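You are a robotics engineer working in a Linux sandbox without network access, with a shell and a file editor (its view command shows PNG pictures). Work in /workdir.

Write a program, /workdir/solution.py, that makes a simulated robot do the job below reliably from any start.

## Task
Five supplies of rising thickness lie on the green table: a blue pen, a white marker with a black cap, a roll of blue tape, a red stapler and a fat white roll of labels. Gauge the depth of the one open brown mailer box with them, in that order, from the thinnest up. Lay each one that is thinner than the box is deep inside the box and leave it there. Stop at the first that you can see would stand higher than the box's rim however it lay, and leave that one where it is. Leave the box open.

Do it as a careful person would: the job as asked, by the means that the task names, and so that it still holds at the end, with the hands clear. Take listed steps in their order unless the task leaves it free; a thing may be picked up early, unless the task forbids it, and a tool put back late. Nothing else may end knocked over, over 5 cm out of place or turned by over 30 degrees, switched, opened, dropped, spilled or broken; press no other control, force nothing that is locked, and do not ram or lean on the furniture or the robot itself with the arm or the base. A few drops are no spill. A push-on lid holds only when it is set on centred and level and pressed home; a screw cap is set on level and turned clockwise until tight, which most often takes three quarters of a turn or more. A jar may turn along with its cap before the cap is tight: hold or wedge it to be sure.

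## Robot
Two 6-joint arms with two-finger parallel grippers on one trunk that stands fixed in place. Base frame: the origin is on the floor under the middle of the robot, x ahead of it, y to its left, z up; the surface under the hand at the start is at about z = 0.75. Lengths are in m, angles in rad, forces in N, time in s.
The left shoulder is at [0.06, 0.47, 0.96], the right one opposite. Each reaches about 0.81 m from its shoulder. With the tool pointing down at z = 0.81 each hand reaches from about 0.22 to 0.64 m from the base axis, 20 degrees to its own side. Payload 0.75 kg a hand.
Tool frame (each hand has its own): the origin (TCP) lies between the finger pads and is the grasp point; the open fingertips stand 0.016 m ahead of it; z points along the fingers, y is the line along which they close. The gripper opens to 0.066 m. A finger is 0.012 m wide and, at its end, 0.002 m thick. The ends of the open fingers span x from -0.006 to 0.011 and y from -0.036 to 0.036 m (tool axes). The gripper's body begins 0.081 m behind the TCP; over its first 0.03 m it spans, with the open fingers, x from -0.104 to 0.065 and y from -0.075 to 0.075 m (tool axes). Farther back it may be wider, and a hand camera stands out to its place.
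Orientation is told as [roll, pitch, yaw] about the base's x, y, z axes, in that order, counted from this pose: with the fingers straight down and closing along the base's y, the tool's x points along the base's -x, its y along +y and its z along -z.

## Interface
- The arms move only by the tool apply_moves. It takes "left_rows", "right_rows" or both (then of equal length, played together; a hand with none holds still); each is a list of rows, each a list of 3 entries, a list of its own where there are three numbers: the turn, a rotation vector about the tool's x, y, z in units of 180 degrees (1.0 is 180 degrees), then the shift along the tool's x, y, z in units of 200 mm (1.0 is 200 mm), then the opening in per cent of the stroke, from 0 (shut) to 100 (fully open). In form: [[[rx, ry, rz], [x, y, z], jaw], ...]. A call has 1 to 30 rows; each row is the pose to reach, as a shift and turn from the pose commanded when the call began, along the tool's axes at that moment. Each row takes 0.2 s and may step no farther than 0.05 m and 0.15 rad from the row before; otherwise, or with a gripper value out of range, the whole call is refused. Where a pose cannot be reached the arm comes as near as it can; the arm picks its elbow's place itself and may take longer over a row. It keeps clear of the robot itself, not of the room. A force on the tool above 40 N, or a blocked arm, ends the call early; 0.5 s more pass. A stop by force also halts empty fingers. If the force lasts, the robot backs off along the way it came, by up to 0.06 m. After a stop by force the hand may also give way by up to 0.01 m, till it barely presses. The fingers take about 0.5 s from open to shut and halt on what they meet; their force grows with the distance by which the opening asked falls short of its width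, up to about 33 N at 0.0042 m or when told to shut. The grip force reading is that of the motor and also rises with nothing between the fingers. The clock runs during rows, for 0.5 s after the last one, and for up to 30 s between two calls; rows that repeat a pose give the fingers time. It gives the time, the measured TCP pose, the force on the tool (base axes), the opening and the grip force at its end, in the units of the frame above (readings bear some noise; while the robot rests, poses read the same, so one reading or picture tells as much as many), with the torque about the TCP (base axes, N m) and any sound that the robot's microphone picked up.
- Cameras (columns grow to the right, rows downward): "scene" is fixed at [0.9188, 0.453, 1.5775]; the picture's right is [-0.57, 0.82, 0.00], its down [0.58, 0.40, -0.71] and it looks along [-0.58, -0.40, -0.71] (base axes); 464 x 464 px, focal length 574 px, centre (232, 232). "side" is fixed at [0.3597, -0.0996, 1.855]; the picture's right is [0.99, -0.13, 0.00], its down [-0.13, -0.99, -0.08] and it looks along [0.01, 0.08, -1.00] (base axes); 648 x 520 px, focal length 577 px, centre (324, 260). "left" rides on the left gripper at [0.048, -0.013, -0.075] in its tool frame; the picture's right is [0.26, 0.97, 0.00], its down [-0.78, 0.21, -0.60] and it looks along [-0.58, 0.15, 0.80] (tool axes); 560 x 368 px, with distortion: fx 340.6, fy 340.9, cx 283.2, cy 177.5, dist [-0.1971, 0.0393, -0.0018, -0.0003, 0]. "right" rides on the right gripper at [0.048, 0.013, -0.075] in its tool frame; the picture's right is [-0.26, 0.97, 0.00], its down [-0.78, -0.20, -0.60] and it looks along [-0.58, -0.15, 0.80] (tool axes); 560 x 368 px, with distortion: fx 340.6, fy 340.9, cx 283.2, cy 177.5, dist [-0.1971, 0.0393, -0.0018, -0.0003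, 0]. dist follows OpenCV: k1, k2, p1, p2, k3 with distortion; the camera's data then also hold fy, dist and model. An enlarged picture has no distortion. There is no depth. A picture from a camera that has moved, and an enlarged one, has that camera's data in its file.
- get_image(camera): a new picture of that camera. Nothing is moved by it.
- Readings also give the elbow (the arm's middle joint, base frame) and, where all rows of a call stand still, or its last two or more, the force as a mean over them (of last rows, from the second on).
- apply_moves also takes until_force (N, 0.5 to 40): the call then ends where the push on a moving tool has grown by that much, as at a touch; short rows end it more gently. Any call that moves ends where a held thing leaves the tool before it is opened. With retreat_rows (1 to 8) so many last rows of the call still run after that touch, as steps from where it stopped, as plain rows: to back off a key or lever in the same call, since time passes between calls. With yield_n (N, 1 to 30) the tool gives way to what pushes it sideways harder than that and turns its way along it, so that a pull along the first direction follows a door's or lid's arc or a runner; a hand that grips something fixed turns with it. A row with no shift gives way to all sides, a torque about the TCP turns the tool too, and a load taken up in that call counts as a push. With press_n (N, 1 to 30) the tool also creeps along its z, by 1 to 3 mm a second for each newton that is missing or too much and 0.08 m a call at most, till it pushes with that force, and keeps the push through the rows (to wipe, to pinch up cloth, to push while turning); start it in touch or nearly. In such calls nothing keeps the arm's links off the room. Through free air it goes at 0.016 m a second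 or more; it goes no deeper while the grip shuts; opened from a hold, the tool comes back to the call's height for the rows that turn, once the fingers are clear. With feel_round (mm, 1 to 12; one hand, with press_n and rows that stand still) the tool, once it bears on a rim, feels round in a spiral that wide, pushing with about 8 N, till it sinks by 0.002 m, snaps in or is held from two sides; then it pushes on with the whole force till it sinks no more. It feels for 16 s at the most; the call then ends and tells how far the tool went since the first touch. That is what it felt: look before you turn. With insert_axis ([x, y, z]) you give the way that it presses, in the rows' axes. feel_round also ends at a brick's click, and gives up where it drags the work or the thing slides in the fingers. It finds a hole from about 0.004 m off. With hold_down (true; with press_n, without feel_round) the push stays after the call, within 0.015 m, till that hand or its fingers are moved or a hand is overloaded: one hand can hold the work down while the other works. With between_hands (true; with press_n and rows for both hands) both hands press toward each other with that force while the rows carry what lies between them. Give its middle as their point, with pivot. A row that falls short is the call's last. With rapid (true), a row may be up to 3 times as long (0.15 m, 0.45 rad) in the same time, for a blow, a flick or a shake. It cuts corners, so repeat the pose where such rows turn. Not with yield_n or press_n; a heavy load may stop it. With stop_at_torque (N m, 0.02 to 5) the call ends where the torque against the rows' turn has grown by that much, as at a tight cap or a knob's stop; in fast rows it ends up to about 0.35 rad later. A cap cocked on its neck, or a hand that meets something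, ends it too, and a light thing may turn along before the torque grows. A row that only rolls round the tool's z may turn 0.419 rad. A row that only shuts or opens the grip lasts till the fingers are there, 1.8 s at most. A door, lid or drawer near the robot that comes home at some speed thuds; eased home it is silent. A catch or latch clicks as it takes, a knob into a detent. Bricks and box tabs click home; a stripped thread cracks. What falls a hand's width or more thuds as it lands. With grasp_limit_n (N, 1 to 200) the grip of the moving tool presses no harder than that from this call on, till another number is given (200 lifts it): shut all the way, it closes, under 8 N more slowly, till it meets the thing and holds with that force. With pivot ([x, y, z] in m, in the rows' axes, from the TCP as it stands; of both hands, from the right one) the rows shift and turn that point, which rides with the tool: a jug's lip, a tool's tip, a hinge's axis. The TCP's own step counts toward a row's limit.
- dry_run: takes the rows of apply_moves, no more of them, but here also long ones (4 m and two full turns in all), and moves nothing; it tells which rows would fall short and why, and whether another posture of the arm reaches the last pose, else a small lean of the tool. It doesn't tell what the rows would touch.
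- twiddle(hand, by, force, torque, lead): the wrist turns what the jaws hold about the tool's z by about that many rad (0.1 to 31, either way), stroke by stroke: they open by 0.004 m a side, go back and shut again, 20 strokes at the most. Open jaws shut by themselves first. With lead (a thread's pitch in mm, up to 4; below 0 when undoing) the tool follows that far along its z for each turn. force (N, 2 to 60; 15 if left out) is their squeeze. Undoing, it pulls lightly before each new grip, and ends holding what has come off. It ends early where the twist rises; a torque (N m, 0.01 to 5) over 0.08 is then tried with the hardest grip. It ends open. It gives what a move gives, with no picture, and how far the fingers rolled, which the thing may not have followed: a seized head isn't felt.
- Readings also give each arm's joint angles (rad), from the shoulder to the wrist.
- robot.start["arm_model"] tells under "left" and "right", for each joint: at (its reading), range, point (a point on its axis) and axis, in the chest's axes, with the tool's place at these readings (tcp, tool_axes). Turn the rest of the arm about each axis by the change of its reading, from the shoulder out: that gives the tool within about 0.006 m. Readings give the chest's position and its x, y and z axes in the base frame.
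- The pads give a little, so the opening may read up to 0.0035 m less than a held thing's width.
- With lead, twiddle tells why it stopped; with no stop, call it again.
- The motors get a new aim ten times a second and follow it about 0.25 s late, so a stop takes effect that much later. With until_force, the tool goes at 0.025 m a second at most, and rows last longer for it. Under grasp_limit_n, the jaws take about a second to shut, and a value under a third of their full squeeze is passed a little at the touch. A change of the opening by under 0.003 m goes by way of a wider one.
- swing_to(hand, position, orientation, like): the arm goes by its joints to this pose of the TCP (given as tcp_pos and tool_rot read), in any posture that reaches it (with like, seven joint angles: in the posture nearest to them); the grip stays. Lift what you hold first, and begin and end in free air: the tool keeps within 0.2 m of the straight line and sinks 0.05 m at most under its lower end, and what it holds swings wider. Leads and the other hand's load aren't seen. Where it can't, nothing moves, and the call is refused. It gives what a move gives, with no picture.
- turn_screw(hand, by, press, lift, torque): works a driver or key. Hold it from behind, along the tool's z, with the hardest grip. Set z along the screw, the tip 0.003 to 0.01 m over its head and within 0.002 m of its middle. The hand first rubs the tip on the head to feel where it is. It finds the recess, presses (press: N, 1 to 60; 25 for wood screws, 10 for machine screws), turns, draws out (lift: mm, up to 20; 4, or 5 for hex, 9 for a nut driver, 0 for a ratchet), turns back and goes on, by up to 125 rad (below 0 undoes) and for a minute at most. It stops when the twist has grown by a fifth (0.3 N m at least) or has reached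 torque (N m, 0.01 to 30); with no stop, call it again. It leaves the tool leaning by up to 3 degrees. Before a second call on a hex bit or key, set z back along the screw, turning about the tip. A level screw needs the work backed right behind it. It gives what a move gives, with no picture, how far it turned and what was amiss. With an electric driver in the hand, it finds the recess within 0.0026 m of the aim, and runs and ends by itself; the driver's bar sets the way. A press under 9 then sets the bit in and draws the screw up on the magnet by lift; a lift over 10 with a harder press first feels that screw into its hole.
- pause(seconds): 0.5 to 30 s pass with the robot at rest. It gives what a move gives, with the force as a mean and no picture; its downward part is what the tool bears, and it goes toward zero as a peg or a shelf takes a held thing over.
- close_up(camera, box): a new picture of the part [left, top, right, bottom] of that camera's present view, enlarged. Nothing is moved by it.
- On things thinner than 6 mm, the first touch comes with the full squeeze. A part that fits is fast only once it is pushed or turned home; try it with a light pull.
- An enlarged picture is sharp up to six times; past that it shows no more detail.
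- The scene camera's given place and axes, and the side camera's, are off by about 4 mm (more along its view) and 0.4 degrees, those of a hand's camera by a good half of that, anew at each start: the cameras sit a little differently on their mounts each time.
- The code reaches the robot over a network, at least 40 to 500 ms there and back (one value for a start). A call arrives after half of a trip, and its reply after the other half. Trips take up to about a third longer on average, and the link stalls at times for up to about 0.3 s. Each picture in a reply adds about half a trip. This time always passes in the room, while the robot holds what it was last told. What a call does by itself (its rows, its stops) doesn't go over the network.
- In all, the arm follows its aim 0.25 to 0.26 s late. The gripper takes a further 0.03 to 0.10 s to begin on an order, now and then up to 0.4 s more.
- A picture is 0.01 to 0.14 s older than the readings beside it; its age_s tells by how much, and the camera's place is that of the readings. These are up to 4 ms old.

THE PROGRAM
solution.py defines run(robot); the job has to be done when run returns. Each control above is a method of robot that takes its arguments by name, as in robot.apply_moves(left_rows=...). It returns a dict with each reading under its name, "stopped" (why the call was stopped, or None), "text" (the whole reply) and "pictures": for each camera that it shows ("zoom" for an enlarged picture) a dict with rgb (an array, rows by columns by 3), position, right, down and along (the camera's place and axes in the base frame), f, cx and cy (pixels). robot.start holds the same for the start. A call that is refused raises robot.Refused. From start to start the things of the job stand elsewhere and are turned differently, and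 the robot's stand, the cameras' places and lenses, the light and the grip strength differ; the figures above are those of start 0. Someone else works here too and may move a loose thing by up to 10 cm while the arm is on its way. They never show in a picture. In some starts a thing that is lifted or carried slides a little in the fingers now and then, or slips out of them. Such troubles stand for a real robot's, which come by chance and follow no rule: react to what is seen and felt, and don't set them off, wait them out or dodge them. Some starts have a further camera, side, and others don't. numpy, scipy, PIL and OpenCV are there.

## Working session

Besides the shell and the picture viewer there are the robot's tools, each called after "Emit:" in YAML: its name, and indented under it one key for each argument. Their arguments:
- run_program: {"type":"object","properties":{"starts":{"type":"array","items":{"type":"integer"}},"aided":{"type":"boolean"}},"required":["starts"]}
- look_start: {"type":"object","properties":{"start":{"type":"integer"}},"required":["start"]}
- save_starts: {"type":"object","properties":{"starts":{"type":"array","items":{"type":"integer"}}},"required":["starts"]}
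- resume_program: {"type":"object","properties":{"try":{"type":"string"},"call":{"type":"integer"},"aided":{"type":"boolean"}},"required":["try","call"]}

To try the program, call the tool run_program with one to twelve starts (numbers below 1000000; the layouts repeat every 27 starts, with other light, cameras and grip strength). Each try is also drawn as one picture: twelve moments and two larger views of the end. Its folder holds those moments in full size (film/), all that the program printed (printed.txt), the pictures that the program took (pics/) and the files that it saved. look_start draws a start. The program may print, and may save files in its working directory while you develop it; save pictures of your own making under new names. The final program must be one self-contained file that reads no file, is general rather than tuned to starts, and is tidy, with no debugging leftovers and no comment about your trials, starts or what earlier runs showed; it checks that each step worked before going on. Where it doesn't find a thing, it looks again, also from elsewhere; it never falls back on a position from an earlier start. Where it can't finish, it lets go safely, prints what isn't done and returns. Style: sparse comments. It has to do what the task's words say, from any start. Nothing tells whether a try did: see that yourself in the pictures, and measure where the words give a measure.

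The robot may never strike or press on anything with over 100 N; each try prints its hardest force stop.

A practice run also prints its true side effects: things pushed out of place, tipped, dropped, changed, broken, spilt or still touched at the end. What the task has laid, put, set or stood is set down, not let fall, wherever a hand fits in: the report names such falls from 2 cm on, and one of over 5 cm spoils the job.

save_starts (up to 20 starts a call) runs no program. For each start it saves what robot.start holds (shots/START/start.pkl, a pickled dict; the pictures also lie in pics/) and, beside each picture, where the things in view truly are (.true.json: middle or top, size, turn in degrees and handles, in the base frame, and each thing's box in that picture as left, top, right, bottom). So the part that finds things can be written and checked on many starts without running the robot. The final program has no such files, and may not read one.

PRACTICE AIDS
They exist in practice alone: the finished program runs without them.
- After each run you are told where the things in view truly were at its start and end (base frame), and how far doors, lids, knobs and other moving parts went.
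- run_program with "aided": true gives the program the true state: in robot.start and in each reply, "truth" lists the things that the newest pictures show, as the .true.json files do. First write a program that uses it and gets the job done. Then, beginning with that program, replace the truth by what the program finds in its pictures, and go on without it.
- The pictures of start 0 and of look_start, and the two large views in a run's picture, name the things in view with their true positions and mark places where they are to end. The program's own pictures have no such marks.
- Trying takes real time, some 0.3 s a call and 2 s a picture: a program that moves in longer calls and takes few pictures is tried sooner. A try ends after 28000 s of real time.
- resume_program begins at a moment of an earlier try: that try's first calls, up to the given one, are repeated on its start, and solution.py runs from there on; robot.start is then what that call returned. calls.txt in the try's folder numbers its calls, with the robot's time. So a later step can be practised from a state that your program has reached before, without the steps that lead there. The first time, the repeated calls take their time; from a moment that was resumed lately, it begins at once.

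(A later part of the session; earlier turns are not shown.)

```bash
cd /workdir && cat src/d_see.py
```

```text
# ---------------------------------------------------------------- pictures

BLUE, RED, WHITE, BLACK, GREEN, CARD, GLARE = range(7)


def ramp(x, low, high):
    return np.clip((x - low) / (high - low), 0, 1)


def white_balance(rgb):
    pixels, gain = rgb[::3, ::3].reshape(-1, 3) + 1.0, np.ones(3)
    for limit in (0.3, 0.15):
        even = pixels * gain
        grey = (np.ptp(even, axis=1) < limit * even.max(1)) & (pixels.max(1) < 245) & (pixels.min(1) > 25)
        if grey.mean() > 0.02:
            gain = np.median(pixels[grey, 1:2] / pixels[grey], 0)
    return np.clip(gain, 0.87, 1.17)


def colours(rgb, gain):
    """How much each pixel is of each colour class, from 0 to 1."""
    r, g, b = np.moveaxis(cv2.GaussianBlur(rgb * gain.astype(np.float32), (0, 0), 0.6), -1, 0)
    top = np.maximum.reduce([r, g, b])
    warm, yellow = (r - g) / (top + 8), (np.minimum(r, g) - b) / (top + 8)
    bright = ramp(rgb.astype(np.float32), 235, 250)
    brown = np.maximum(ramp(warm, 0.04, 0.09), bright[..., 0])
    green = (1 - brown) * ramp(yellow, 0.1, 0.24)
    card = brown * ramp(warm, 0.45, 0.35) * ramp(yellow, 0.07, 0.14)
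    ground = green + card
    usual = np.average(top, weights=ground + 1e-4)
    light = (cv2.blur(top * ground, (61, 61)) + 0.15 * usual) / (cv2.blur(ground, (61, 61)) + 0.15)
    grey = ramp((top - np.minimum.reduce([r, g, b])) / (top + 30), 0.3, 0.16)
    return np.float32([ramp((b - r) / (top + 8), 0.08, 0.3) * ramp((b - g) / (top + 8), 0, 0.15),
                       ramp(warm * (1 + 1.5 * bright[..., 0]), 0.14, 0.3)
                       * ramp(yellow / (1 - 0.5 * bright[..., 0]), 0.12, 0.06),
                       grey * ramp(top / np.minimum(light, 140), 0.9, 1.4),
                       ramp(yellow, 0.3, 0.14) * ramp(abs(r - b) / (top + 30), 0.34, 0.18)
                       * ramp(top / light, 1.0, 0.7),
                       green, card, bright[..., :2].min(-1)])


class View:
    """A picture without distortion, its colours, and the part of it that the arms leave in sight."""

    def __init__(self, camera, picture, reading, gain):
        self.camera, self.rgb, self.f = camera, picture["rgb"], picture["f"]
        self.eye = np.array(picture["position"], float)
        self.axes = np.array([picture[k] for k in ("right", "down", "along")], float).T
        self.centre = np.array([picture["cx"], picture["cy"]]) - 0.5
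        self.clear = np.ones(self.rgb.shape[:2], np.float32)
        if "dist" in picture:
            lens = np.array([[self.f, 0, self.centre[0]], [0, picture["fy"], self.centre[1]], [0, 0, 1]])
            wide = lens.copy()
            wide[0, 0] = wide[1, 1] = self.f = 0.92 * self.f
            self.rgb, self.clear = (cv2.undistort(image, lens, np.array(picture["dist"]), None, wide)
                                    for image in (self.rgb, self.clear))
        self.frame = self.clear.copy()
        for hand in SIDE:
            self.hide_arm(hand, reading)
        self.colour, self.maps = colours(self.rgb, gain), {}
        gleam = np.ones([int(np.clip(0.005 * self.f / (self.eye[2] - TABLE), 3, 15)) | 1] * 2)
        self.colour[BLACK] = cv2.morphologyEx(self.colour[BLACK], cv2.MORPH_CLOSE, gleam)

    def hide_arm(self, hand, reading):
        tool = tool_spheres(hand, reading[hand + "_gripper_width"])
        centres, radii = arm_spheres(hand, joints_of(reading, hand)[None], tool)
        if hand == self.camera:
            centres, radii = placed(tool[:FINGERS], pose_of(reading, hand))[None], tool[:FINGERS, 3] - 0.005
        for centre, radius in zip(centres[0], radii + 0.005):
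            depth = (centre - self.eye) @ self.axes[:, 2]
            if depth > radius + 0.005:
                cv2.circle(self.clear, self.project(centre).round().astype(int).tolist(),
                           int(self.f * radius / depth), 0, -1)

    def cover(self, P):
        """Takes the outline of these points out of sight."""
        hull = cv2.convexHull(self.project(P).round().astype(np.int32))
        for image in (self.clear, *self.colour):
            cv2.fillConvexPoly(image, hull, 0)
            cv2.polylines(image, [hull], True, 0, 3)

    def sees(self, P, box):
        return self.read(self.clear, self.project(P)) * ~box.hides(P, self.eye)

    def project(self, P):
        Q = (P - self.eye) @ self.axes
        return np.where(Q[..., 2:] > 0.01, Q[..., :2] / np.maximum(Q[..., 2:], 0.01) * self.f + self.centre, -99)

    @staticmethod
    def read(image, pixels):
        rows = pixels.reshape(-1, *pixels.shape[-2:]).astype(np.float32)
        values = [cv2.remap(image, rows[k:k + 30000], None, cv2.INTER_LINEAR) for k in range(0, len(rows), 30000)]
        return np.concatenate(values).reshape(pixels.shape[:-1] + image.shape[2:])

    def edges(self, colour, blur):
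        """Strength and doubled direction of the edges in and around a colour."""
        if (colour, blur) not in self.maps:
            logs = cv2.GaussianBlur(np.log(self.rgb.astype(np.float32) + 20), (0, 0), 0.7)
            z = (((cv2.Sobel(logs, -1, 1, 0) + 1j * cv2.Sobel(logs, -1, 0, 1)) / 8) ** 2).mean(-1)
            faint = 0.045 if colour == CARD else 0.02
            z *= cv2.dilate(self.colour[colour], np.ones((5, 5))) * self.clear / (abs(z) + faint ** 2)
            self.maps[colour, blur] = cv2.GaussianBlur(np.float32(np.dstack([z.real, z.imag])), (0, 0), blur)
        return self.maps[colour, blur]

    def support(self, edges, P, ahead):
        """How well an edge runs from each point toward the point ahead of it."""
        pixels = self.project(P)
        u, v = np.moveaxis(self.project(ahead) - pixels, -1, 0)
        found = self.read(edges, pixels)
        return (found[..., 0] * (v * v - u * u) - found[..., 1] * 2 * u * v) / (u * u + v * v + 0.05)


def climb(score, X, spread, rounds, rng, shrink=0.8):
    """Refines each row of X toward a peak of the score."""
    for k in range(rounds):
        Y = X[:, None] + rng.normal(size=(len(X), 32, X.shape[1])) * spread * shrink ** k
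        Y[:, 0] = X
        best = np.argsort(-score(Y.reshape(-1, X.shape[1])).reshape(len(X), -1), 1)[:, :4]
        X = np.array([0.4, 0.3, 0.2, 0.1]) @ np.take_along_axis(Y, best[..., None], 1)
    return X, score(X)


def distinct(X, score, apart, count):
    """The best rows of x, y, yaw that differ from each other."""
    picks = []
    while len(picks) < count and np.isfinite(score.max()):
        picks.append(X[score.argmax()])
        alike = (norm(X[:, :2] - picks[-1][:2]) < apart) & (abs(wrap(X[:, 2] - picks[-1][2])) < 0.4)
        score = np.where(alike, -np.inf, score)
    return np.array(picks)


# ---------------------------------------------------------------- finding the things

# A contour sample: centre, tangent, outward direction, half sizes and rounding of its section, colour, weight.
def rod(start, end, radius, colour, count, heights, half=(0, 0, 0), outer=(1, 1)):
    def at(x):
        return x, 0, np.interp(x, np.linspace(start, end, len(heights)), heights)

    rows = [(*at(x), 1, 0, 0, 0, s, 0, *half, radius, colour, 1)
            for x in np.linspace(start, end, 2 * count + 1)[1::2] for s in (-1, 1)]
    tall = radius + half[2]
    return rows + [(*np.add(at(x), (0, 0, tall * (1 - free))), 0, 1, 0, s, 0, 0, 0, 0, 0.7 * tall * free, 0, colour, 2)
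                   for x, s, free in zip((start, end), (-1, 1), outer)]


def ring(radius, low, high, colour, count, outward=1):
    return [(radius * c, radius * s, (low + high) / 2, -s, c, 0, outward * c, outward * s, 0,
             0, 0, (high - low) / 2, 0, colour, 1)
            for c, s in ((math.cos(a), math.sin(a)) for a in np.arange(count) * 2 * math.pi / count)]


CONTOUR = {name: np.array(rows) for name, rows in {
    "pen": rod(-0.062, 0.02, 0.0048, BLUE, 8, [0.005], outer=(1, 0))
    + rod(0.02, 0.054, 0.005, BLACK, 2, [0.005], outer=(0, 1)),
    "marker": rod(-0.058, 0.021, 0.0083, WHITE, 6, [0.009], outer=(0, 0))
    + rod(0.021, 0.0675, 0.009, BLACK, 4, [0.009], outer=(0, 1))
    + rod(-0.0675, -0.058, 0.0083, BLACK, 1, [0.009], outer=(1, 0)),
    "tape": ring(0.056, 0, 0.025, BLUE, 18) + ring(0.041, 0.025, 0.025, BLUE, 12, -1),
    "stapler": rod(-0.071, 0.069, 0.007, RED, 9, [0.046, 0.047, 0.044, 0.039, 0.033], (0, 0.009, 0.003))
    + [(x, 0, 0.004, -1, 0, 0, 0, 0, -1, 0, 0.018, 0.003, 0, BLACK, 1) for x in (-0.06, -0.04, 0, 0.04, 0.06)],
    "labels": ring(0.045, 0, 0.106, WHITE, 20) + ring(0.044, 0.106, 0.106, WHITE, 18)
    + [(0, 0, z, 0, 0, 1, s, s, 0, 0, 0, 0, 0.045, WHITE, 1) for z in (0.025, 0.055, 0.085) for s in (-1, 1)]}.items()}
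# A point of one colour by which a thing is first noticed, and how wide the thing is there.
ANCHOR = {"pen": (BLUE, (-0.02, 0, 0.005), 0.01), "marker": (BLACK, (0.044, 0, 0.009), 0.018),
          "tape": (BLUE, (0.048, 0, 0.025), 0.016), "stapler": (RED, (0, 0, 0.044), 0.03),
          "labels": (WHITE, (0, 0, 0.09), 0.03)}
SWUNG = 0.7
TRUST = {"side": 1, "scene": 0.5}
GROUND = np.stack(np.meshgrid(np.arange(0.15, 0.9, 0.004), np.arange(-0.66, 0.66, 0.004), indexing="ij"), -1)


def poses_of(X):
    return X[:, [0, 1, 3]], turn(2, X[:, 2])


def contour(name, eye, poses):
    """Points of the thing's outline and their outward directions, for each pose."""
    model, (p, R) = CONTOUR[name], poses
    rays = model[:, :3] - (eye - p)[:, None] @ R
    out = np.cross(model[:, 3:6], rays)
    out *= (np.sign((out * model[:, 6:9]).sum(-1)) / (norm(out) + 1e-9))[..., None]
    points = model[:, :3] + np.sign(out) * model[:, 9:12] + out * model[:, 12:13]
    R = np.swapaxes(R, 1, 2)
    return points @ R + p[:, None], out @ R


def match(name, view, poses, reaches, box=None):
    """Evidence for the thing at each pose (1 for all of its outline, below 0 for a clash) and its share in sight."""
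    model = CONTOUR[name]
    tints, weights = model[:, 13], model[:, 14] / model[:, 14].sum()
    points, out = contour(name, view.eye, poses)
    total = 0
    for reach in reaches:
        inner, outer = view.project(points - reach * out), view.project(points + reach * out)
        fit = np.zeros(points.shape[:2])
        for colour in np.unique(tints).astype(int):
            mine = tints == colour
            fit[:, mine] = view.read(view.colour[colour], inner[:, mine])
            if name == "labels":
                edges = view.edges(WHITE, round(0.3 * reach * view.f / (view.eye[2] - TABLE), 1))
                on, within = (view.support(edges, P, P + 0.005 * model[:, 3:6])
                              for P in (points, points - (reach + 0.005) * out))
                fit *= ramp(on - np.maximum(within, 0), 0, 0.5)
            else:
                fit[:, mine] *= 1 - view.read(view.colour[colour], outer[:, mine])
        if name not in BORE:
            sides = np.flatnonzero(model[:, 3] == 1).reshape(-1, 2)
            fit[:, sides] = 0.35 * fit[:, sides] + 0.65 * fit[:, sides].min(-1, keepdims=True)
        total = total + fit / len(reaches)
    seen = view.read(view.clear, inner) * view.read(view.clear, outer)
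    if view.camera in SIDE and name != "labels":
        seen = seen * (1 - 0.8 * view.read(view.colour[GLARE], np.where((tints == WHITE)[:, None], outer, inner)))
        seen = np.maximum(seen, total * (tints != BLACK) * (view.read(view.frame, outer) > 0.99))
    if name == "stapler":
        seen[:, tints == BLACK] *= ramp(-(out[:, tints == BLACK] * poses[1][:, None, :, 2]).sum(-1), 0.15, 0.3)
    if box:
        seen = seen * ~box.hides(points, view.eye)
    return (seen * (total - 0.3)) @ weights / 0.7, seen @ weights


def best_fits(name, view, X, count, rng, box, doubt=lambda X: 0):
    """Refines the best of these rows of x, y, yaw, z; returns them, best first, with evidence and share in sight."""
    wide = min(0.4 * ANCHOR[name][2], 0.008)
    score = np.concatenate([match(name, view, poses_of(X[k:k + 4000]), [wide])[0] for k in range(0, len(X), 4000)])
    X = distinct(X, score - doubt(X), 0.015, count)
    fine = max(0.0015, 1.3 * norm(X[0, [0, 1, 3]] - view.eye) / view.f)
    reaches = [min(fine, wide), wide]
    spread = np.array([0.004, 0.004, 0.07 * (name not in BORE), 0.003 * (view.camera in SIDE)])
    X, _ = climb(lambda Y: match(name, view, poses_of(Y), reaches)[0] - ((Y[:, 3] - TABLE) / 0.05) ** 2 - doubt(Y),
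                 X, spread, 10, rng)
    score, share = match(name, view, poses_of(X), reaches, box)
    order = np.argsort(doubt(X) - score)
    return X[order], score[order], share[order]


def sight(name, view, rng, box):
    """Likely poses of a thing anywhere in one picture."""
    colour, anchor, width = ANCHOR[name]
    step = max(int(width / 0.012), 1)
    cells = GROUND[::step, ::step]
    P = np.dstack([cells, np.full(cells.shape[:2], TABLE + anchor[2])])
    tint = view.read(view.colour[colour] * view.clear, view.project(P))
    size = int(3.5 * width / 0.004 / step) | 1
    stands_out = tint if name == "labels" else cv2.blur(tint, (2, 2)) * 0.3 + tint * 0.7 - cv2.blur(tint, (size, size))
    stands_out[(P[..., 0] > 0.72) & (box.inset(P) < 0)] = 0
    order = np.argsort(-stands_out, None)[:9000 if name == "labels" else 500]
    spots = P.reshape(-1, 3)[order[stands_out.flat[order] > 0.15]]
    if not len(spots):
        return []
    yaws = np.arange(0, 2 * math.pi, {"labels": 9, "tape": 0.25}.get(name, 0.15))
    feet = (spots[:, None] - turn(2, yaws) @ np.array(anchor)).reshape(-1, 3)
    X = np.c_[feet[:, :2], np.tile(yaws, len(spots)) * (name not in BORE), feet[:, 2]]
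    X, score, _ = best_fits(name, view, X, 8, rng, box)
    return list(X[score > (0.1 if name == "labels" else 0.15)][:3])


def track(name, view, x, reach, rng, box):
    """The thing's pose near an expected one, the evidence for it, and the share of it that is in sight."""
    across, along = (np.linspace(-reach, reach, 2 * round(reach / step) + 1) for step in (0.003, 0.007))
    yaws = [0] if name in BORE else np.arange(-4, 5) * 2.5 * reach
    flips = [0, math.pi] if name == "stapler" and view.camera in TRUST else [0]
    a, b, yaw, flip = (grid.ravel() for grid in np.meshgrid(along, across, yaws, flips))
    X = x + np.c_[np.c_[a, b] @ turn(2, -x[2])[:2, :2], yaw + flip, 0 * a]
    fits = best_fits(name, view, X, 3, rng, box, lambda Y: 0.08 * (norm(Y[:, :2] - x[:2]) / reach) ** 2)
    return [part[0] for part in fits]


def in_hand(name, view, tool, held, rng, settled):
    """A held thing's pose in the tool frame: how it was gripped or, once that is settled, how it has swung since."""
    def moved(X):
        R = turn(1, X[..., 3]) @ turn(2, X[..., 4])
        return compose((PINCH + X[..., :3], R), (held[0] - PINCH, held[1]))

    def score(X):
        return match(name, view, compose(tool, moved(X)), reaches)[0] - ((X / leeway) ** 2).sum(1)

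    reaches = [0.0012, min(0.4 * ANCHOR[name][2], 0.008)]
    leeway = np.array([0.05, 0.006, 0.03, 8, 0.15] if settled else [0.1, 0.025, 0.025, 0.3, 0.4])
    spread = np.array([0.004, 0.0005, 0.002, 0.08, 0.01] if settled else [0.005, 0.0025, 0.002, 0.01, 0.03])
    X = np.outer(np.arange(-7, 8), [0, 0, 0, 0.25, 0] if settled else [0.007, 0, 0, 0, 0])
    X, value = climb(score, X, spread, 12, rng)
    x = X[np.argmax(value + 0.06 * (abs(X[:, 3]) < SWUNG))]
    DEBUG("   in hand", np.round(x * (1000, 1000, 1000, 1, 1), 2), np.round(value, 2))
    return moved(x), x[0], x[3], value.max()


def identify(name, views, rng, box, belief):
    """The pose on which the pictures agree best, and the evidence for it, to which belief(pose) adds."""
    options = [(None, 0)]
    for guess in [x for view in views for x in sight(name, view, rng, box)]:
        X, scores, _ = map(np.array, zip(*(track(name, view, guess, 0.018, rng, box) for view in views)))
        weights = np.maximum(scores, 0.01) ** 2 * [TRUST.get(view.camera, 0.1) for view in views]
        x = X[weights.argmax()].copy()
        X[:, 2] = x[2] + wrap(X[:, 2] - x[2], math.pi)
        x[:3] = np.average(X[:, :3], 0, weights)
        options.append((x, scores.max() + 0.6 * (np.maximum(scores, -0.25).sum() - scores.max()) + belief(x)))
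    return max(options, key=lambda option: option[1])


def outline(name, x):
    length, width, height = SIZE[name]
    flat = [(a * length / 2, b * width / 2) for a in (-1, 1) for b in (-1, 1)]
    if name in BORE:
        flat = turn(2, np.arange(16) * math.pi / 8)[:, :2, 0] * length / 2
    return placed(np.array([(a, b, z) for a, b in flat for z in (0, height)]), flat_pose(*x))


def signed_distance(mask):
    if not mask.any():
        return np.ones(mask.shape)
    return (ndimage.distance_transform_edt(~mask) - ndimage.distance_transform_edt(mask)) * World.CELL


def map_table(world, views):
    """Notes where the table is bare and where other goods lie on it."""
    seen, green = np.zeros((2, *World.SHAPE), bool)
    for view in views:
        for part in world.box.parts():
            view.cover(part)
        pixels = view.project(World.CELLS)
        here = view.read(view.clear, pixels) > 0.99
        seen |= here
        green |= here & (cv2.blur(view.read(view.colour[GREEN], pixels), (3, 3)) > 0.55)
    green = ndimage.binary_opening(green, iterations=2)
    past_edge = np.maximum.accumulate(ndimage.maximum_filter1d(green, 41, 1), 0)
    goods = ndimage.binary_opening(seen & ~green & past_edge, iterations=5)
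    near_things = np.zeros(World.SHAPE, bool)
    for name, pose in world.things.items():
        near_things |= thing_distance(name, local(World.CELLS, pose)) < 0.03
    world.clutter = signed_distance(goods & ~near_things)
    table = ndimage.binary_closing(green | near_things & past_edge, iterations=3)
    world.bare = -signed_distance(table)


# ---------------------------------------------------------------- finding the box

def along_lines(lines):
    """Points every few centimetres on the lines, and the lines' directions there."""
    rows = []
    for a, b in np.array(lines):
        count = round(norm(b - a) / 0.04)
        rows += [(a + t * (b - a), (b - a) / norm(b - a)) for t in (np.arange(count) + 0.5) / count]
    return np.array(rows)


BODY_EDGES = along_lines(
    [((s * x, -y, z), (s * x, y, z)) for s in (-1, 1)
     for x, y, z in ((0.176, 0.15, RIM), (0.162, 0.14, RIM), (0.162, 0.14, FLOOR), (0.176, 0.15, TABLE))]
    + [((-0.162, y, z), (0.162, y, z)) for y, z in ((-0.146, RIM), (-0.1405, RIM), (-0.1405, FLOOR), (-0.146, TABLE),
                                                    (0.1405, FLOOR), (0.151, TABLE), (0.143, RIM))])
LID_EDGES = along_lines(
    [((-0.18, 0.38, 0), (0.18, 0.38, 0))]
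    + [line for s in (-1, 1) for line in (((s * 0.17, 0, 0), (s * 0.17, 0.3, 0)),
                                          ((s * 0.168, 0.03, 0.066), (s * 0.168, 0.26, 0.066)),
                                          ((s * 0.18, 0.305, 0), (s * 0.18, 0.375, 0)))])
BODY_FACES = np.array([(x, y, z) for x in (-0.145, 0, 0.145) for y in (-0.125, 0, 0.125) for z in (FLOOR, RIM)])
LID_FACES = np.array([(x, y, 0) for x in (-0.15, -0.05, 0.05, 0.15) for y in (0.08, 0.17, 0.26, 0.36)])


def box_points(X, body, lid):
    """Model points in the base frame, for rows of x, y, yaw, lid angle and extra height of the rim."""
    rise = X[:, 4, None, None] * UP
    points = np.concatenate([body + rise * (body[:, 2:] > RIM - 0.01),
                             lid @ np.swapaxes(lid_axes(X[:, 3]), 1, 2) + HINGE + rise], 1)
    return points @ turn(2, -X[:, 2]) + X[:, None, [0, 1, 1]] * (1, 1, 0)


def box_match(view, edges, X, use=slice(None)):
    """Edge support, summed over the chosen model points, and how much of the box's faces is not cardboard."""
    support = view.support(edges, *(box_points(X, *(e[:, 0] + t * e[:, 1] for e in (BODY_EDGES, LID_EDGES)))[:, use]
                                    for t in (0, 0.005)))
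    other = view.read((1 - view.colour[CARD]) * view.clear, view.project(box_points(X, BODY_FACES, LID_FACES)))
    return support.sum(1) / 100 - 0.6 * other.mean(1)


def box_in_sight(view, x):
    return ~Box(*x[:4]).hides(box_points(x[None, :5], BODY_EDGES[:, 0], LID_EDGES[:, 0])[0], view.eye)


def fit_box(view, X, rng):
    """Refines guesses of the box in one picture; returns them with their scores."""
    rough, sharp = view.edges(CARD, 2.5), view.edges(CARD, 0.6)
    fitted = []
    for x in X:
        for edges, spread in ((rough, (0.008, 0.008, 0.04, 0, 0)), (sharp, (0.003, 0.003, 0.012, 0.012, 0))):
            use = box_in_sight(view, x)
            (x,), (score,) = climb(lambda Y: box_match(view, edges, Y, use), x[None], np.array(spread), 10, rng)
        fitted.append((*x, score))
    return np.array(fitted)


def guess_box(views, rng):
    def scorer(blur, gain, use):
        edges = [view.edges(CARD, blur) * gain for view in views]
        return lambda X: sum(box_match(view, e, X, use) for view, e in zip(views, edges))

    grid = np.meshgrid(np.arange(0.4, 0.85, 0.016), np.arange(-0.3, 0.3, 0.016), np.arange(64) * math.pi / 32,
                       [OPEN_LID], [0])
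    X = np.stack(grid, -1).reshape(-1, 5)
    X = distinct(X, np.concatenate(list(map(scorer(3.5, 3, slice(0, None, 3)), np.array_split(X, 30)))), 0.025, 80)
    X, score = climb(scorer(1.5, 1, slice(None)), X, np.array([0.01, 0.01, 0.05, 0, 0]), 8, rng)
    return distinct(X, score, 0.012, 12)


def locate_box(views, rng, known=None):
    """The box's place, lid angle and depth as all pictures together show them, and the score of that."""
    fixed = [view for view in views if view.camera not in SIDE]
    X = guess_box(fixed, rng) if known is None else np.array([[*known.state, 0], [*known.state[:3], 3.05, 0]])
    for jitter in (0.008, 0):
        fits = np.array([fit_box(view, X, rng) for view in views])
        scores = fits[..., 5] - (norm(fits[..., :2] - np.median(fits[:len(fixed), :, :2], 0)) / 0.1) ** 2
        best = np.average(scores, 0, [1 if view in fixed else 0.5 for view in views]).argmax()
        fits = fits[:len(fixed), best]
        weights = np.maximum(fits[:, 5], 0.01) ** 2 * [TRUST[view.camera] for view in fixed]
        x = np.average(fits[:, :5], 0, weights)
        X = np.vstack([fits[:, :5], x + rng.normal(size=(7, 5)) * jitter * (1, 1, 2, 1, 0)])
        views = fixed
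    depths = [climb(lambda Y: box_match(view, view.edges(CARD, 0.6), Y, box_in_sight(view, fit)) - (Y[:, 4] / 0.03) ** 2,
                    fit[None, :5], np.array([0.001, 0.001, 0.003, 0.003, 0.003]), 10, rng)[0][0, 4]
              for view, fit in zip(fixed, fits)]
    x[3] += 0.6 * (OPEN_LID - x[3]) * (abs(x[3] - OPEN_LID) < 0.06)
    return Box(*x[:4]), RIM - FLOOR + np.average(depths, 0, weights), fits[:, 5].max()
```

Emit:
run_program:
  starts: [19,3,9,25,0]
  aided: true

```text
start 19: the program ran to its end; ended at 331 s after 206 calls; force stops 0; side effects: none; picture: runs/017_start19/film.png
truly, at the start (base frame, m): pen middle [0.39, 0.127, 0.755], turned -61.0 degrees; mailer box top [0.629, -0.006, 0.753], turned 2.0 degrees; marker pen middle [0.302, -0.119, 0.759], turned 22.0 degrees; masking tape middle [0.334, 0.329, 0.762], turned -111.0 degrees; stapler middle [0.293, -0.24, 0.766], turned 45.0 degrees; dust flap middle [0.454, 0.163, 0.981], turned to 0.0 degrees (shut 0.0, open 60.0); stapler arm middle [0.294, -0.239, 0.791], turned to -0.0 degrees (shut 0.0, open 9.0); mailer box lid middle [0.62, 0.202, 0.97], turned to 112.6 degrees (shut 0.0, open 112.0); front flap middle [0.617, 0.268, 1.148], turned to 85.7 degrees (shut 0.0, open 90.0); mailer box middle [0.629, -0.005, 0.792], turned 2.0 degrees; label roll middle [0.266, -0.45, 0.803], turned -90.0 degrees
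truly, at the end (base frame, m): pen middle [0.516, -0.047, 0.757], turned 74.0 degrees; mailer box top [0.629, -0.006, 0.753], turned 2.0 degrees; marker pen middle [0.569, 0.077, 0.761], turned -177.0 degrees; masking tape middle [0.663, -0.052, 0.765], turned -75.0 degrees; stapler middle [0.56, -0.042, 0.769], turned -104.0 degrees; label roll middle [0.266, -0.45, 0.803], turned -90.0 degrees; dust flap middle [0.454, 0.163, 0.981], turned to 0.1 degrees (shut 0.0, open 60.0)
truly, parts that move: dust flap turns from 0 (shut) to 60 (open) degrees: 0 at the start, 0 to 0.1 on the way, 0.1 at the end; stapler arm turns from 0 (shut) to 9 (open) degrees: -0 at the start, -0 to 0.1 on the way, -0 at the end; mailer box lid turns from 0 (shut) to 112 (open) degrees: 112.6 at the start, 112.6 to 112.6 on the way, 112.6 at the end; front flap turns from 0 (shut) to 90 (open) degrees: 85.7 at the start, 0 to 85.7 on the way, 0 at the end; dust flap turns from 0 (shut) to 60 (open) degrees: 0 at the start, 0 to 0.1 on the way, 0.1 at the end; dust flap turns from 0 (shut) to 60 (open) degrees: 0 at the start, 0 to 0 on the way, 0 at the end; front flap turns from 0 (shut) to 90 (open) degrees: 0 at the start, 0 to 0 on the way, 0 at the end; front flap turns from 0 (shut) to 90 (open) degrees: 85.7 at the start, 85.7 to 85.7 on the way, 85.7 at the end
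The box is 81 mm deep: it takes the pen, marker, tape, stapler.
Done.

start 3: the program ran to its end; ended at 777 s after 346 calls; force stops 22, the hardest at 40 N; side effects: stapler arm is still touched; picture: runs/017_start3/film.png
truly, at the start (base frame, m): pen middle [0.329, 0.115, 0.755], turned -45.0 degrees; mailer box top [0.67, -0.006, 0.753], turned 89.0 degrees; marker pen middle [0.408, -0.096, 0.759], turned 179.0 degrees; masking tape middle [0.37, 0.3, 0.762], turned 114.0 degrees; stapler middle [0.304, -0.224, 0.766], turned -15.0 degrees; mailer box lid middle [0.463, -0.001, 0.97], turned to 112.2 degrees (shut 0.0, open 112.0); front flap middle [0.395, 0.0, 1.148], turned to 90.0 degrees (shut 0.0, open 90.0); dust flap middle [0.491, -0.169, 0.981], turned to 0.0 degrees (shut 0.0, open 60.0); stapler arm middle [0.305, -0.224, 0.791], turned to -0.0 degrees (shut 0.0, open 9.0); dust flap middle [0.498, 0.165, 0.981], turned to 0.0 degrees (shut 0.0, open 60.0); label roll middle [0.37, -0.369, 0.803], turned -90.0 degrees; mailer box middle [0.669, -0.006, 0.792], turned 89.0 degrees
truly, at the end (base frame, m): pen middle [0.642, 0.092, 0.758], turned 10.0 degrees; mailer box top [0.671, -0.006, 0.753], turned 89.0 degrees; marker pen middle [0.665, -0.001, 0.763], turned -167.0 degrees; masking tape middle [0.674, 0.071, 0.772], turned -171.0 degrees; stapler middle [0.711, -0.074, 0.794], turned 34.0 degrees; stapler arm middle [0.72, -0.076, 0.818], turned to -0.0 degrees (shut 0.0, open 9.0); mailer box middle [0.67, -0.006, 0.792], turned 89.0 degrees; dust flap middle [0.484, -0.17, 0.979], turned to 1.9 degrees (shut 0.0, open 60.0); mailer box lid middle [0.456, -0.001, 0.967], turned to 115.2 degrees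 (shut 0.0, open 112.0); bagged black top middle [0.657, -0.384, 0.764], turned -92.0 degrees; bagged grey top middle [0.629, -0.391, 0.783], turned -91.0 degrees; front flap middle [0.923, 0.116, 0.793], turned to 0.0 degrees (shut 0.0, open 90.0); bagged light blue top middle [0.644, -0.418, 0.798], turned -99.0 degrees; ribbon middle [1.011, -0.125, 0.751]; bagged orange sweatshirt middle [0.886, -0.38, 0.775], turned -93.0 degrees; dust flap middle [0.491, 0.167, 0.979], turned to 2.5 degrees (shut 0.0, open 60.0)
truly, parts that move: mailer box lid turns from 0 (shut) to 112 (open) degrees: 112.2 at the start, 112.2 to 115.2 on the way, 115.2 at the end; front flap turns from 0 (shut) to 90 (open) degrees: 90 at the start, 0 to 90.1 on the way, 0 at the end; dust flap turns from 0 (shut) to 60 (open) degrees: 0 at the start, 0 to 0 on the way, 0 at the end; stapler arm turns from 0 (shut) to 9 (open) degrees: -0 at the start, -0 to -0 on the way, -0 at the end; dust flap turns from 0 (shut) to 60 (open) degrees: 0 at the start, 0 to 0.2 on the way, 0.2 at the end; dust flap turns from 0 (shut) to 60 (open) degrees: 0 at the start, -0.2 to 1.9 on the way, 1.9 at the end; front flap turns from 0 (shut) to 90 (open) degrees: 90 at the start, 90 to 90 on the way, 90 at the end; front flap turns from 0 (shut) to 90 (open) degrees: 0 at the start, 0 to 0 on the way, 0 at the end
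at 40 N (the readings are from after the stop); the commanded pose is now the measured one).
Trying again: the right arm halted (stopped in row 8 (right hand): the held thing left the tool; the commanded pose is now the measured one).
Trying again: the stapler has moved.
Trying again: the right arm halted (stopped in row 5 (right hand): the force on the tool passed its limit at 40 N (the readings are from after the stop); the commanded pose is now the measured one).
Trying again: the right arm halted (stopped in row 5 (right hand): the force on the tool passed its limit at 40 N (the readings are from after the stop); the commanded pose is now the measured one).
Trying again: the right arm halted (stopped in row 9 (right hand): the force on the tool passed its limit at 40 N (the readings are from after the stop); the commanded pose is now the measured one).
Trying again: the right arm halted (stopped in row 11 (right hand): the force on the tool passed its limit at 40 N (the readings are from after the stop); the commanded pose is now the measured one).
Trying again: the right arm halted (stopped in row 11 (right hand): the force on the tool passed its limit at 40 N (the readings are from after the stop); the commanded pose is now the measured one).
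Trying again: the right arm halted (stopped in row 10 (right hand): the force on the tool passed its limit at 40 N (the readings are from after the stop); the commanded pose is now the measured one).
Trying again: the right arm halted (stopped in row 6 (right hand): the force on the tool passed its limit at 40 N (the readings are from after the stop); the commanded pose is now the measured one).
Trying again: the right arm halted (stopped in row 11 (right hand): the force on the tool passed its limit at 40 N (the readings are from after the stop); the commanded pose is now the measured one).
Trying again: the right arm halted (stopped in row 7 (right hand): the force on the tool passed its limit at 40 N (the readings are from after the stop); the commanded pose is now the measured one).
Trying again: the right arm halted (stopped in row 8 (right hand): the force on the tool passed its limit at 40 N (the readings are from after the stop); the commanded pose is now the measured one).
Trying again: the right arm halted (stopped in row 14 (right hand): the force on the tool passed its limit at 40 N (the readings are from after the stop); the commanded pose is now the measured one).
Not done: not in the box: stapler

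start 9: the program ran to its end; ended at 513 s after 272 calls; force stops 0; side effects: none; picture: runs/017_start9/film.png
truly, at the start (base frame, m): pen middle [0.313, 0.076, 0.755], turned 15.0 degrees; mailer box top [0.685, -0.004, 0.753], turned 95.0 degrees; marker pen middle [0.406, -0.085, 0.759], turned 168.0 degrees; masking tape middle [0.297, 0.353, 0.762], turned -91.0 degrees; stapler middle [0.247, -0.288, 0.766], turned -47.0 degrees; front flap middle [0.4, -0.031, 1.144], turned to 87.2 degrees (shut 0.0, open 90.0); dust flap middle [0.489, 0.146, 0.98], turned to 0.0 degrees (shut 0.0, open 60.0); dust flap middle [0.52, -0.187, 0.98], turned to 0.2 degrees (shut 0.0, open 60.0); mailer box lid middle [0.473, -0.024, 0.968], turned to 114.4 degrees (shut 0.0, open 112.0); stapler arm middle [0.248, -0.289, 0.791], turned to -0.0 degrees (shut 0.0, open 9.0); label roll middle [0.353, -0.45, 0.803], turned -90.0 degrees
truly, at the end (base frame, m): pen middle [0.684, -0.113, 0.759], turned 11.0 degrees; mailer box top [0.688, -0.017, 0.753], turned 95.0 degrees; marker pen middle [0.616, 0.048, 0.763], turned -55.0 degrees; masking tape middle [0.71, -0.124, 0.773], turned -55.0 degrees; stapler middle [0.696, 0.046, 0.769], turned -53.0 degrees; front flap middle [0.2, -0.063, 0.861], turned to 97.8 degrees (shut 0.0, open 90.0); dust flap middle [0.379, 0.121, 0.878], turned to -2.4 degrees (shut 0.0, open 60.0); dust flap middle [0.41, -0.211, 0.878], turned to 0.9 degrees (shut 0.0, open 60.0); mailer box lid middle [0.389, -0.045, 0.845], turned to 175.0 degrees (shut 0.0, open 112.0); label roll middle [0.353, -0.45, 0.803], turned -90.0 degrees
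truly, parts that move: front flap turns from 0 (shut) to 90 (open) degrees: 87.2 at the start, 0 to 97.8 on the way, 97.8 at the end; dust flap turns from 0 (shut) to 60 (open) degrees: 0 at the start, 0 to 0 on the way, 0 at the end; dust flap turns from 0 (shut) to 60 (open) degrees: 0.2 at the start, 0.2 to 0.2 on the way, 0.2 at the end; mailer box lid turns from 0 (shut) to 112 (open) degrees: 114.4 at the start, 114.4 to 175 on the way, 175 at the end; stapler arm turns from 0 (shut) to 9 (open) degrees: -0 at the start, -0 to 2.2 on the way, -0 at the end; dust flap turns from 0 (shut) to 60 (open) degrees: 0 at the start, -3.8 to 0.6 on the way, -2.4 at the end; dust flap turns from 0 (shut) to 60 (open) degrees: 0 at the start, 0 to 0 on the way, 0 at the end; mailer box lid turns from 0 (shut) to 112 (open) degrees: 114.4 at the start, 114.4 to 114.6 on the way, 114.6 at the end
The box is 79 mm deep: it takes the pen, marker, tape, stapler.
Trying again: the pen is not where it was seen.
Trying again: the right arm halted (stopped in row 10 (right hand): the held thing left the tool; the commanded pose is now the measured one).
Done.

start 25: the program ran to its end; ended at 801 s after 433 calls; force stops 9, the hardest at 40 N; side effects: none; picture: runs/017_start25/film.png
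truly, at the start (base frame, m): pen middle [0.352, 0.035, 0.755], turned -11.0 degrees; mailer box top [0.633, -0.034, 0.753], turned 101.0 degrees; marker pen middle [0.23, -0.057, 0.759], turned -79.0 degrees; masking tape middle [0.398, 0.296, 0.762], turned 122.0 degrees; stapler middle [0.326, -0.363, 0.766], turned 31.0 degrees; dust flap middle [0.429, 0.097, 0.981], turned to 0.0 degrees (shut 0.0, open 60.0); front flap middle [0.363, -0.087, 1.148], turned to 90.0 degrees (shut 0.0, open 90.0); mailer box lid middle [0.429, -0.074, 0.97], turned to 112.2 degrees (shut 0.0, open 112.0); dust flap middle [0.493, -0.232, 0.981], turned to 0.0 degrees (shut 0.0, open 60.0); mailer box middle [0.632, -0.034, 0.792], turned 101.0 degrees; bagged navy top middle [0.617, 0.427, 0.782], turned -88.0 degrees; stapler arm middle [0.327, -0.362, 0.791], turned to -0.0 degrees (shut 0.0, open 9.0)
truly, at the end (base frame, m): pen middle [0.565, -0.013, 0.757], turned -58.0 degrees; mailer box top [0.633, -0.034, 0.753], turned 101.0 degrees; marker pen middle [0.655, 0.042, 0.761], turned -66.0 degrees; masking tape middle [0.669, -0.121, 0.765], turned 119.0 degrees; stapler middle [0.271, 0.354, 0.766], turned -63.0 degrees; stapler arm middle [0.272, 0.352, 0.791], turned to -0.0 degrees (shut 0.0, open 9.0); front flap middle [0.362, -0.087, 1.148], turned to 90.0 degrees (shut 0.0, open 90.0); dust flap middle [0.429, 0.097, 0.981], turned to 0.1 degrees (shut 0.0, open 60.0); mailer box lid middle [0.429, -0.074, 0.97], turned to 112.2 degrees (shut 0.0, open 112.0); label roll middle [0.32, -0.488, 0.803], turned -90.0 degrees; dust flap middle [0.493, -0.232, 0.981], turned to 0.1 degrees (shut 0.0, open 60.0)
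truly, parts that move: dust flap turns from 0 (shut) to 60 (open) degrees: 0 at the start, 0 to 0.1 on the way, 0.1 at the end; front flap turns from 0 (shut) to 90 (open) degrees: 90 at the start, 0 to 90 on the way, 90 at the end; mailer box lid turns from 0 (shut) to 112 (open) degrees: 112.2 at the start, 112.2 to 112.2 on the way, 112.2 at the end; dust flap turns from 0 (shut) to 60 (open) degrees: 0 at the start, 0 to 0.1 on the way, 0.1 at the end; stapler arm turns from 0 (shut) to 9 (open) degrees: -0 at the start, -0 to 3.2 on the way, -0 at the end; dust flap turns from 0 (shut) to 60 (open) degrees: 0 at the start, 0 to 0 on the way, 0 at the end; mailer box lid turns from 0 (shut) to 112 (open) degrees: 112.2 at the start, 112.2 to 112.2 on the way, 112.2 at the end; front flap turns from 0 (shut) to 90 (open) degrees: 0 at the start, 0 to 0 on the way, 0 at the end
The box is 79 mm deep: it takes the pen, marker, tape, stapler.
Trying again: the pen was gripped at the wrong place.
Trying again: the left arm halted (stopped in row 5 (left hand): the force on the tool passed its limit at 40 N (the readings are from after the stop); the commanded pose is now the measured one).
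Trying again: the left arm halted (stopped in row 5 (left hand): the force on the tool passed its limit at 40 N (the readings are from after the stop); the commanded pose is now the measured one).
Trying again: the left arm halted (stopped in row 4 (left hand): the force on the tool passed its limit at 40 N (the readings are from after the stop); the commanded pose is now the measured one).
Trying again: the left arm halted (stopped in row 4 (left hand): the force on the tool passed its limit at 40 N (the readings are from after the stop); the commanded pose is now the measured one).
Trying again: the left arm halted (stopped in row 6 (left hand): the force on the tool passed its limit at 40 N (the readings are from after the stop); the commanded pose is now the measured one).
Trying again: the left arm halted (stopped in row 4 (left hand): the force on the tool passed its limit at 40 N (the readings are from after the stop); the commanded pose is now the measured one).
Trying again: the left arm halted (stopped in row 5 (left hand): the force on the tool passed its limit at 40 N (the readings are from after the stop); the commanded pose is now the measured one).
Trying again: the left arm halted (stopped in row 5 (left hand): the force on the tool passed its limit at 40 N (the readings are from after the stop); the commanded pose is now the measured one).
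Trying again: the left arm halted (stopped in row 5 (left hand): the force on the tool passed its limit at 40 N (the readings are from after the stop); the commanded pose is now the measured one).
Not done: not in the box: stapler

start 0: the program ran to its end; ended at 335 s after 173 calls; force stops 0; side effects: none; picture: runs/017_start0/film.png
truly, at the start (base frame, m): pen middle [0.272, 0.148, 0.755], turned -168.0 degrees; mailer box top [0.64, -0.015, 0.753], turned 6.0 degrees; marker pen middle [0.267, -0.092, 0.759], turned -151.0 degrees; masking tape middle [0.37, 0.331, 0.762], turned 164.0 degrees; stapler middle [0.278, -0.338, 0.766], turned -23.0 degrees; dust flap middle [0.455, 0.141, 0.981], turned to 0.0 degrees (shut 0.0, open 60.0); stapler arm middle [0.279, -0.339, 0.791], turned to -0.0 degrees (shut 0.0, open 9.0); mailer box lid middle [0.617, 0.191, 0.97], turned to 112.2 degrees (shut 0.0, open 112.0); front flap middle [0.61, 0.259, 1.148], turned to 90.0 degrees (shut 0.0, open 90.0); label roll middle [0.243, -0.45, 0.803], turned -90.0 degrees; mailer box middle [0.64, -0.014, 0.792], turned 6.0 degrees; bagged grey top middle [0.579, -0.441, 0.783], turned -91.0 degrees; bagged light blue top middle [0.579, -0.472, 0.798], turned -88.0 degrees; bagged black top middle [0.607, -0.434, 0.764], turned -92.0 degrees
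truly, at the end (base frame, m): pen middle [0.551, -0.091, 0.758], turned -49.0 degrees; marker pen middle [0.654, -0.08, 0.763], turned 36.0 degrees; masking tape middle [0.554, 0.037, 0.765], turned -114.0 degrees; stapler middle [0.632, -0.028, 0.769], turned -145.0 degrees; label roll middle [0.243, -0.45, 0.803], turned -90.0 degrees; dust flap middle [0.455, 0.141, 0.981], turned to 0.1 degrees (shut 0.0, open 60.0)
truly, parts that move: dust flap turns from 0 (shut) to 60 (open) degrees: 0 at the start, 0 to 0.1 on the way, 0.1 at the end; stapler arm turns from 0 (shut) to 9 (open) degrees: -0 at the start, -0 to 0.6 on the way, -0 at the end; mailer box lid turns from 0 (shut) to 112 (open) degrees: 112.2 at the start, 112.2 to 112.2 on the way, 112.2 at the end; front flap turns from 0 (shut) to 90 (open) degrees: 90 at the start, 0 to 90 on the way, 0 at the end; dust flap turns from 0 (shut) to 60 (open) degrees: 0 at the start, 0 to 0.1 on the way, 0.1 at the end; dust flap turns from 0 (shut) to 60 (open) degrees: 0 at the start, 0 to 0 on the way, 0 at the end; front flap turns from 0 (shut) to 90 (open) degrees: 0 at the start, 0 to 0 on the way, 0 at the end; front flap turns from 0 (shut) to 90 (open) degrees: 90 at the start, 90 to 90 on the way, 90 at the end
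The box is 81 mm deep: it takes the pen, marker, tape, stapler.
Trying again: the pen is not where it was seen.
Done.
```

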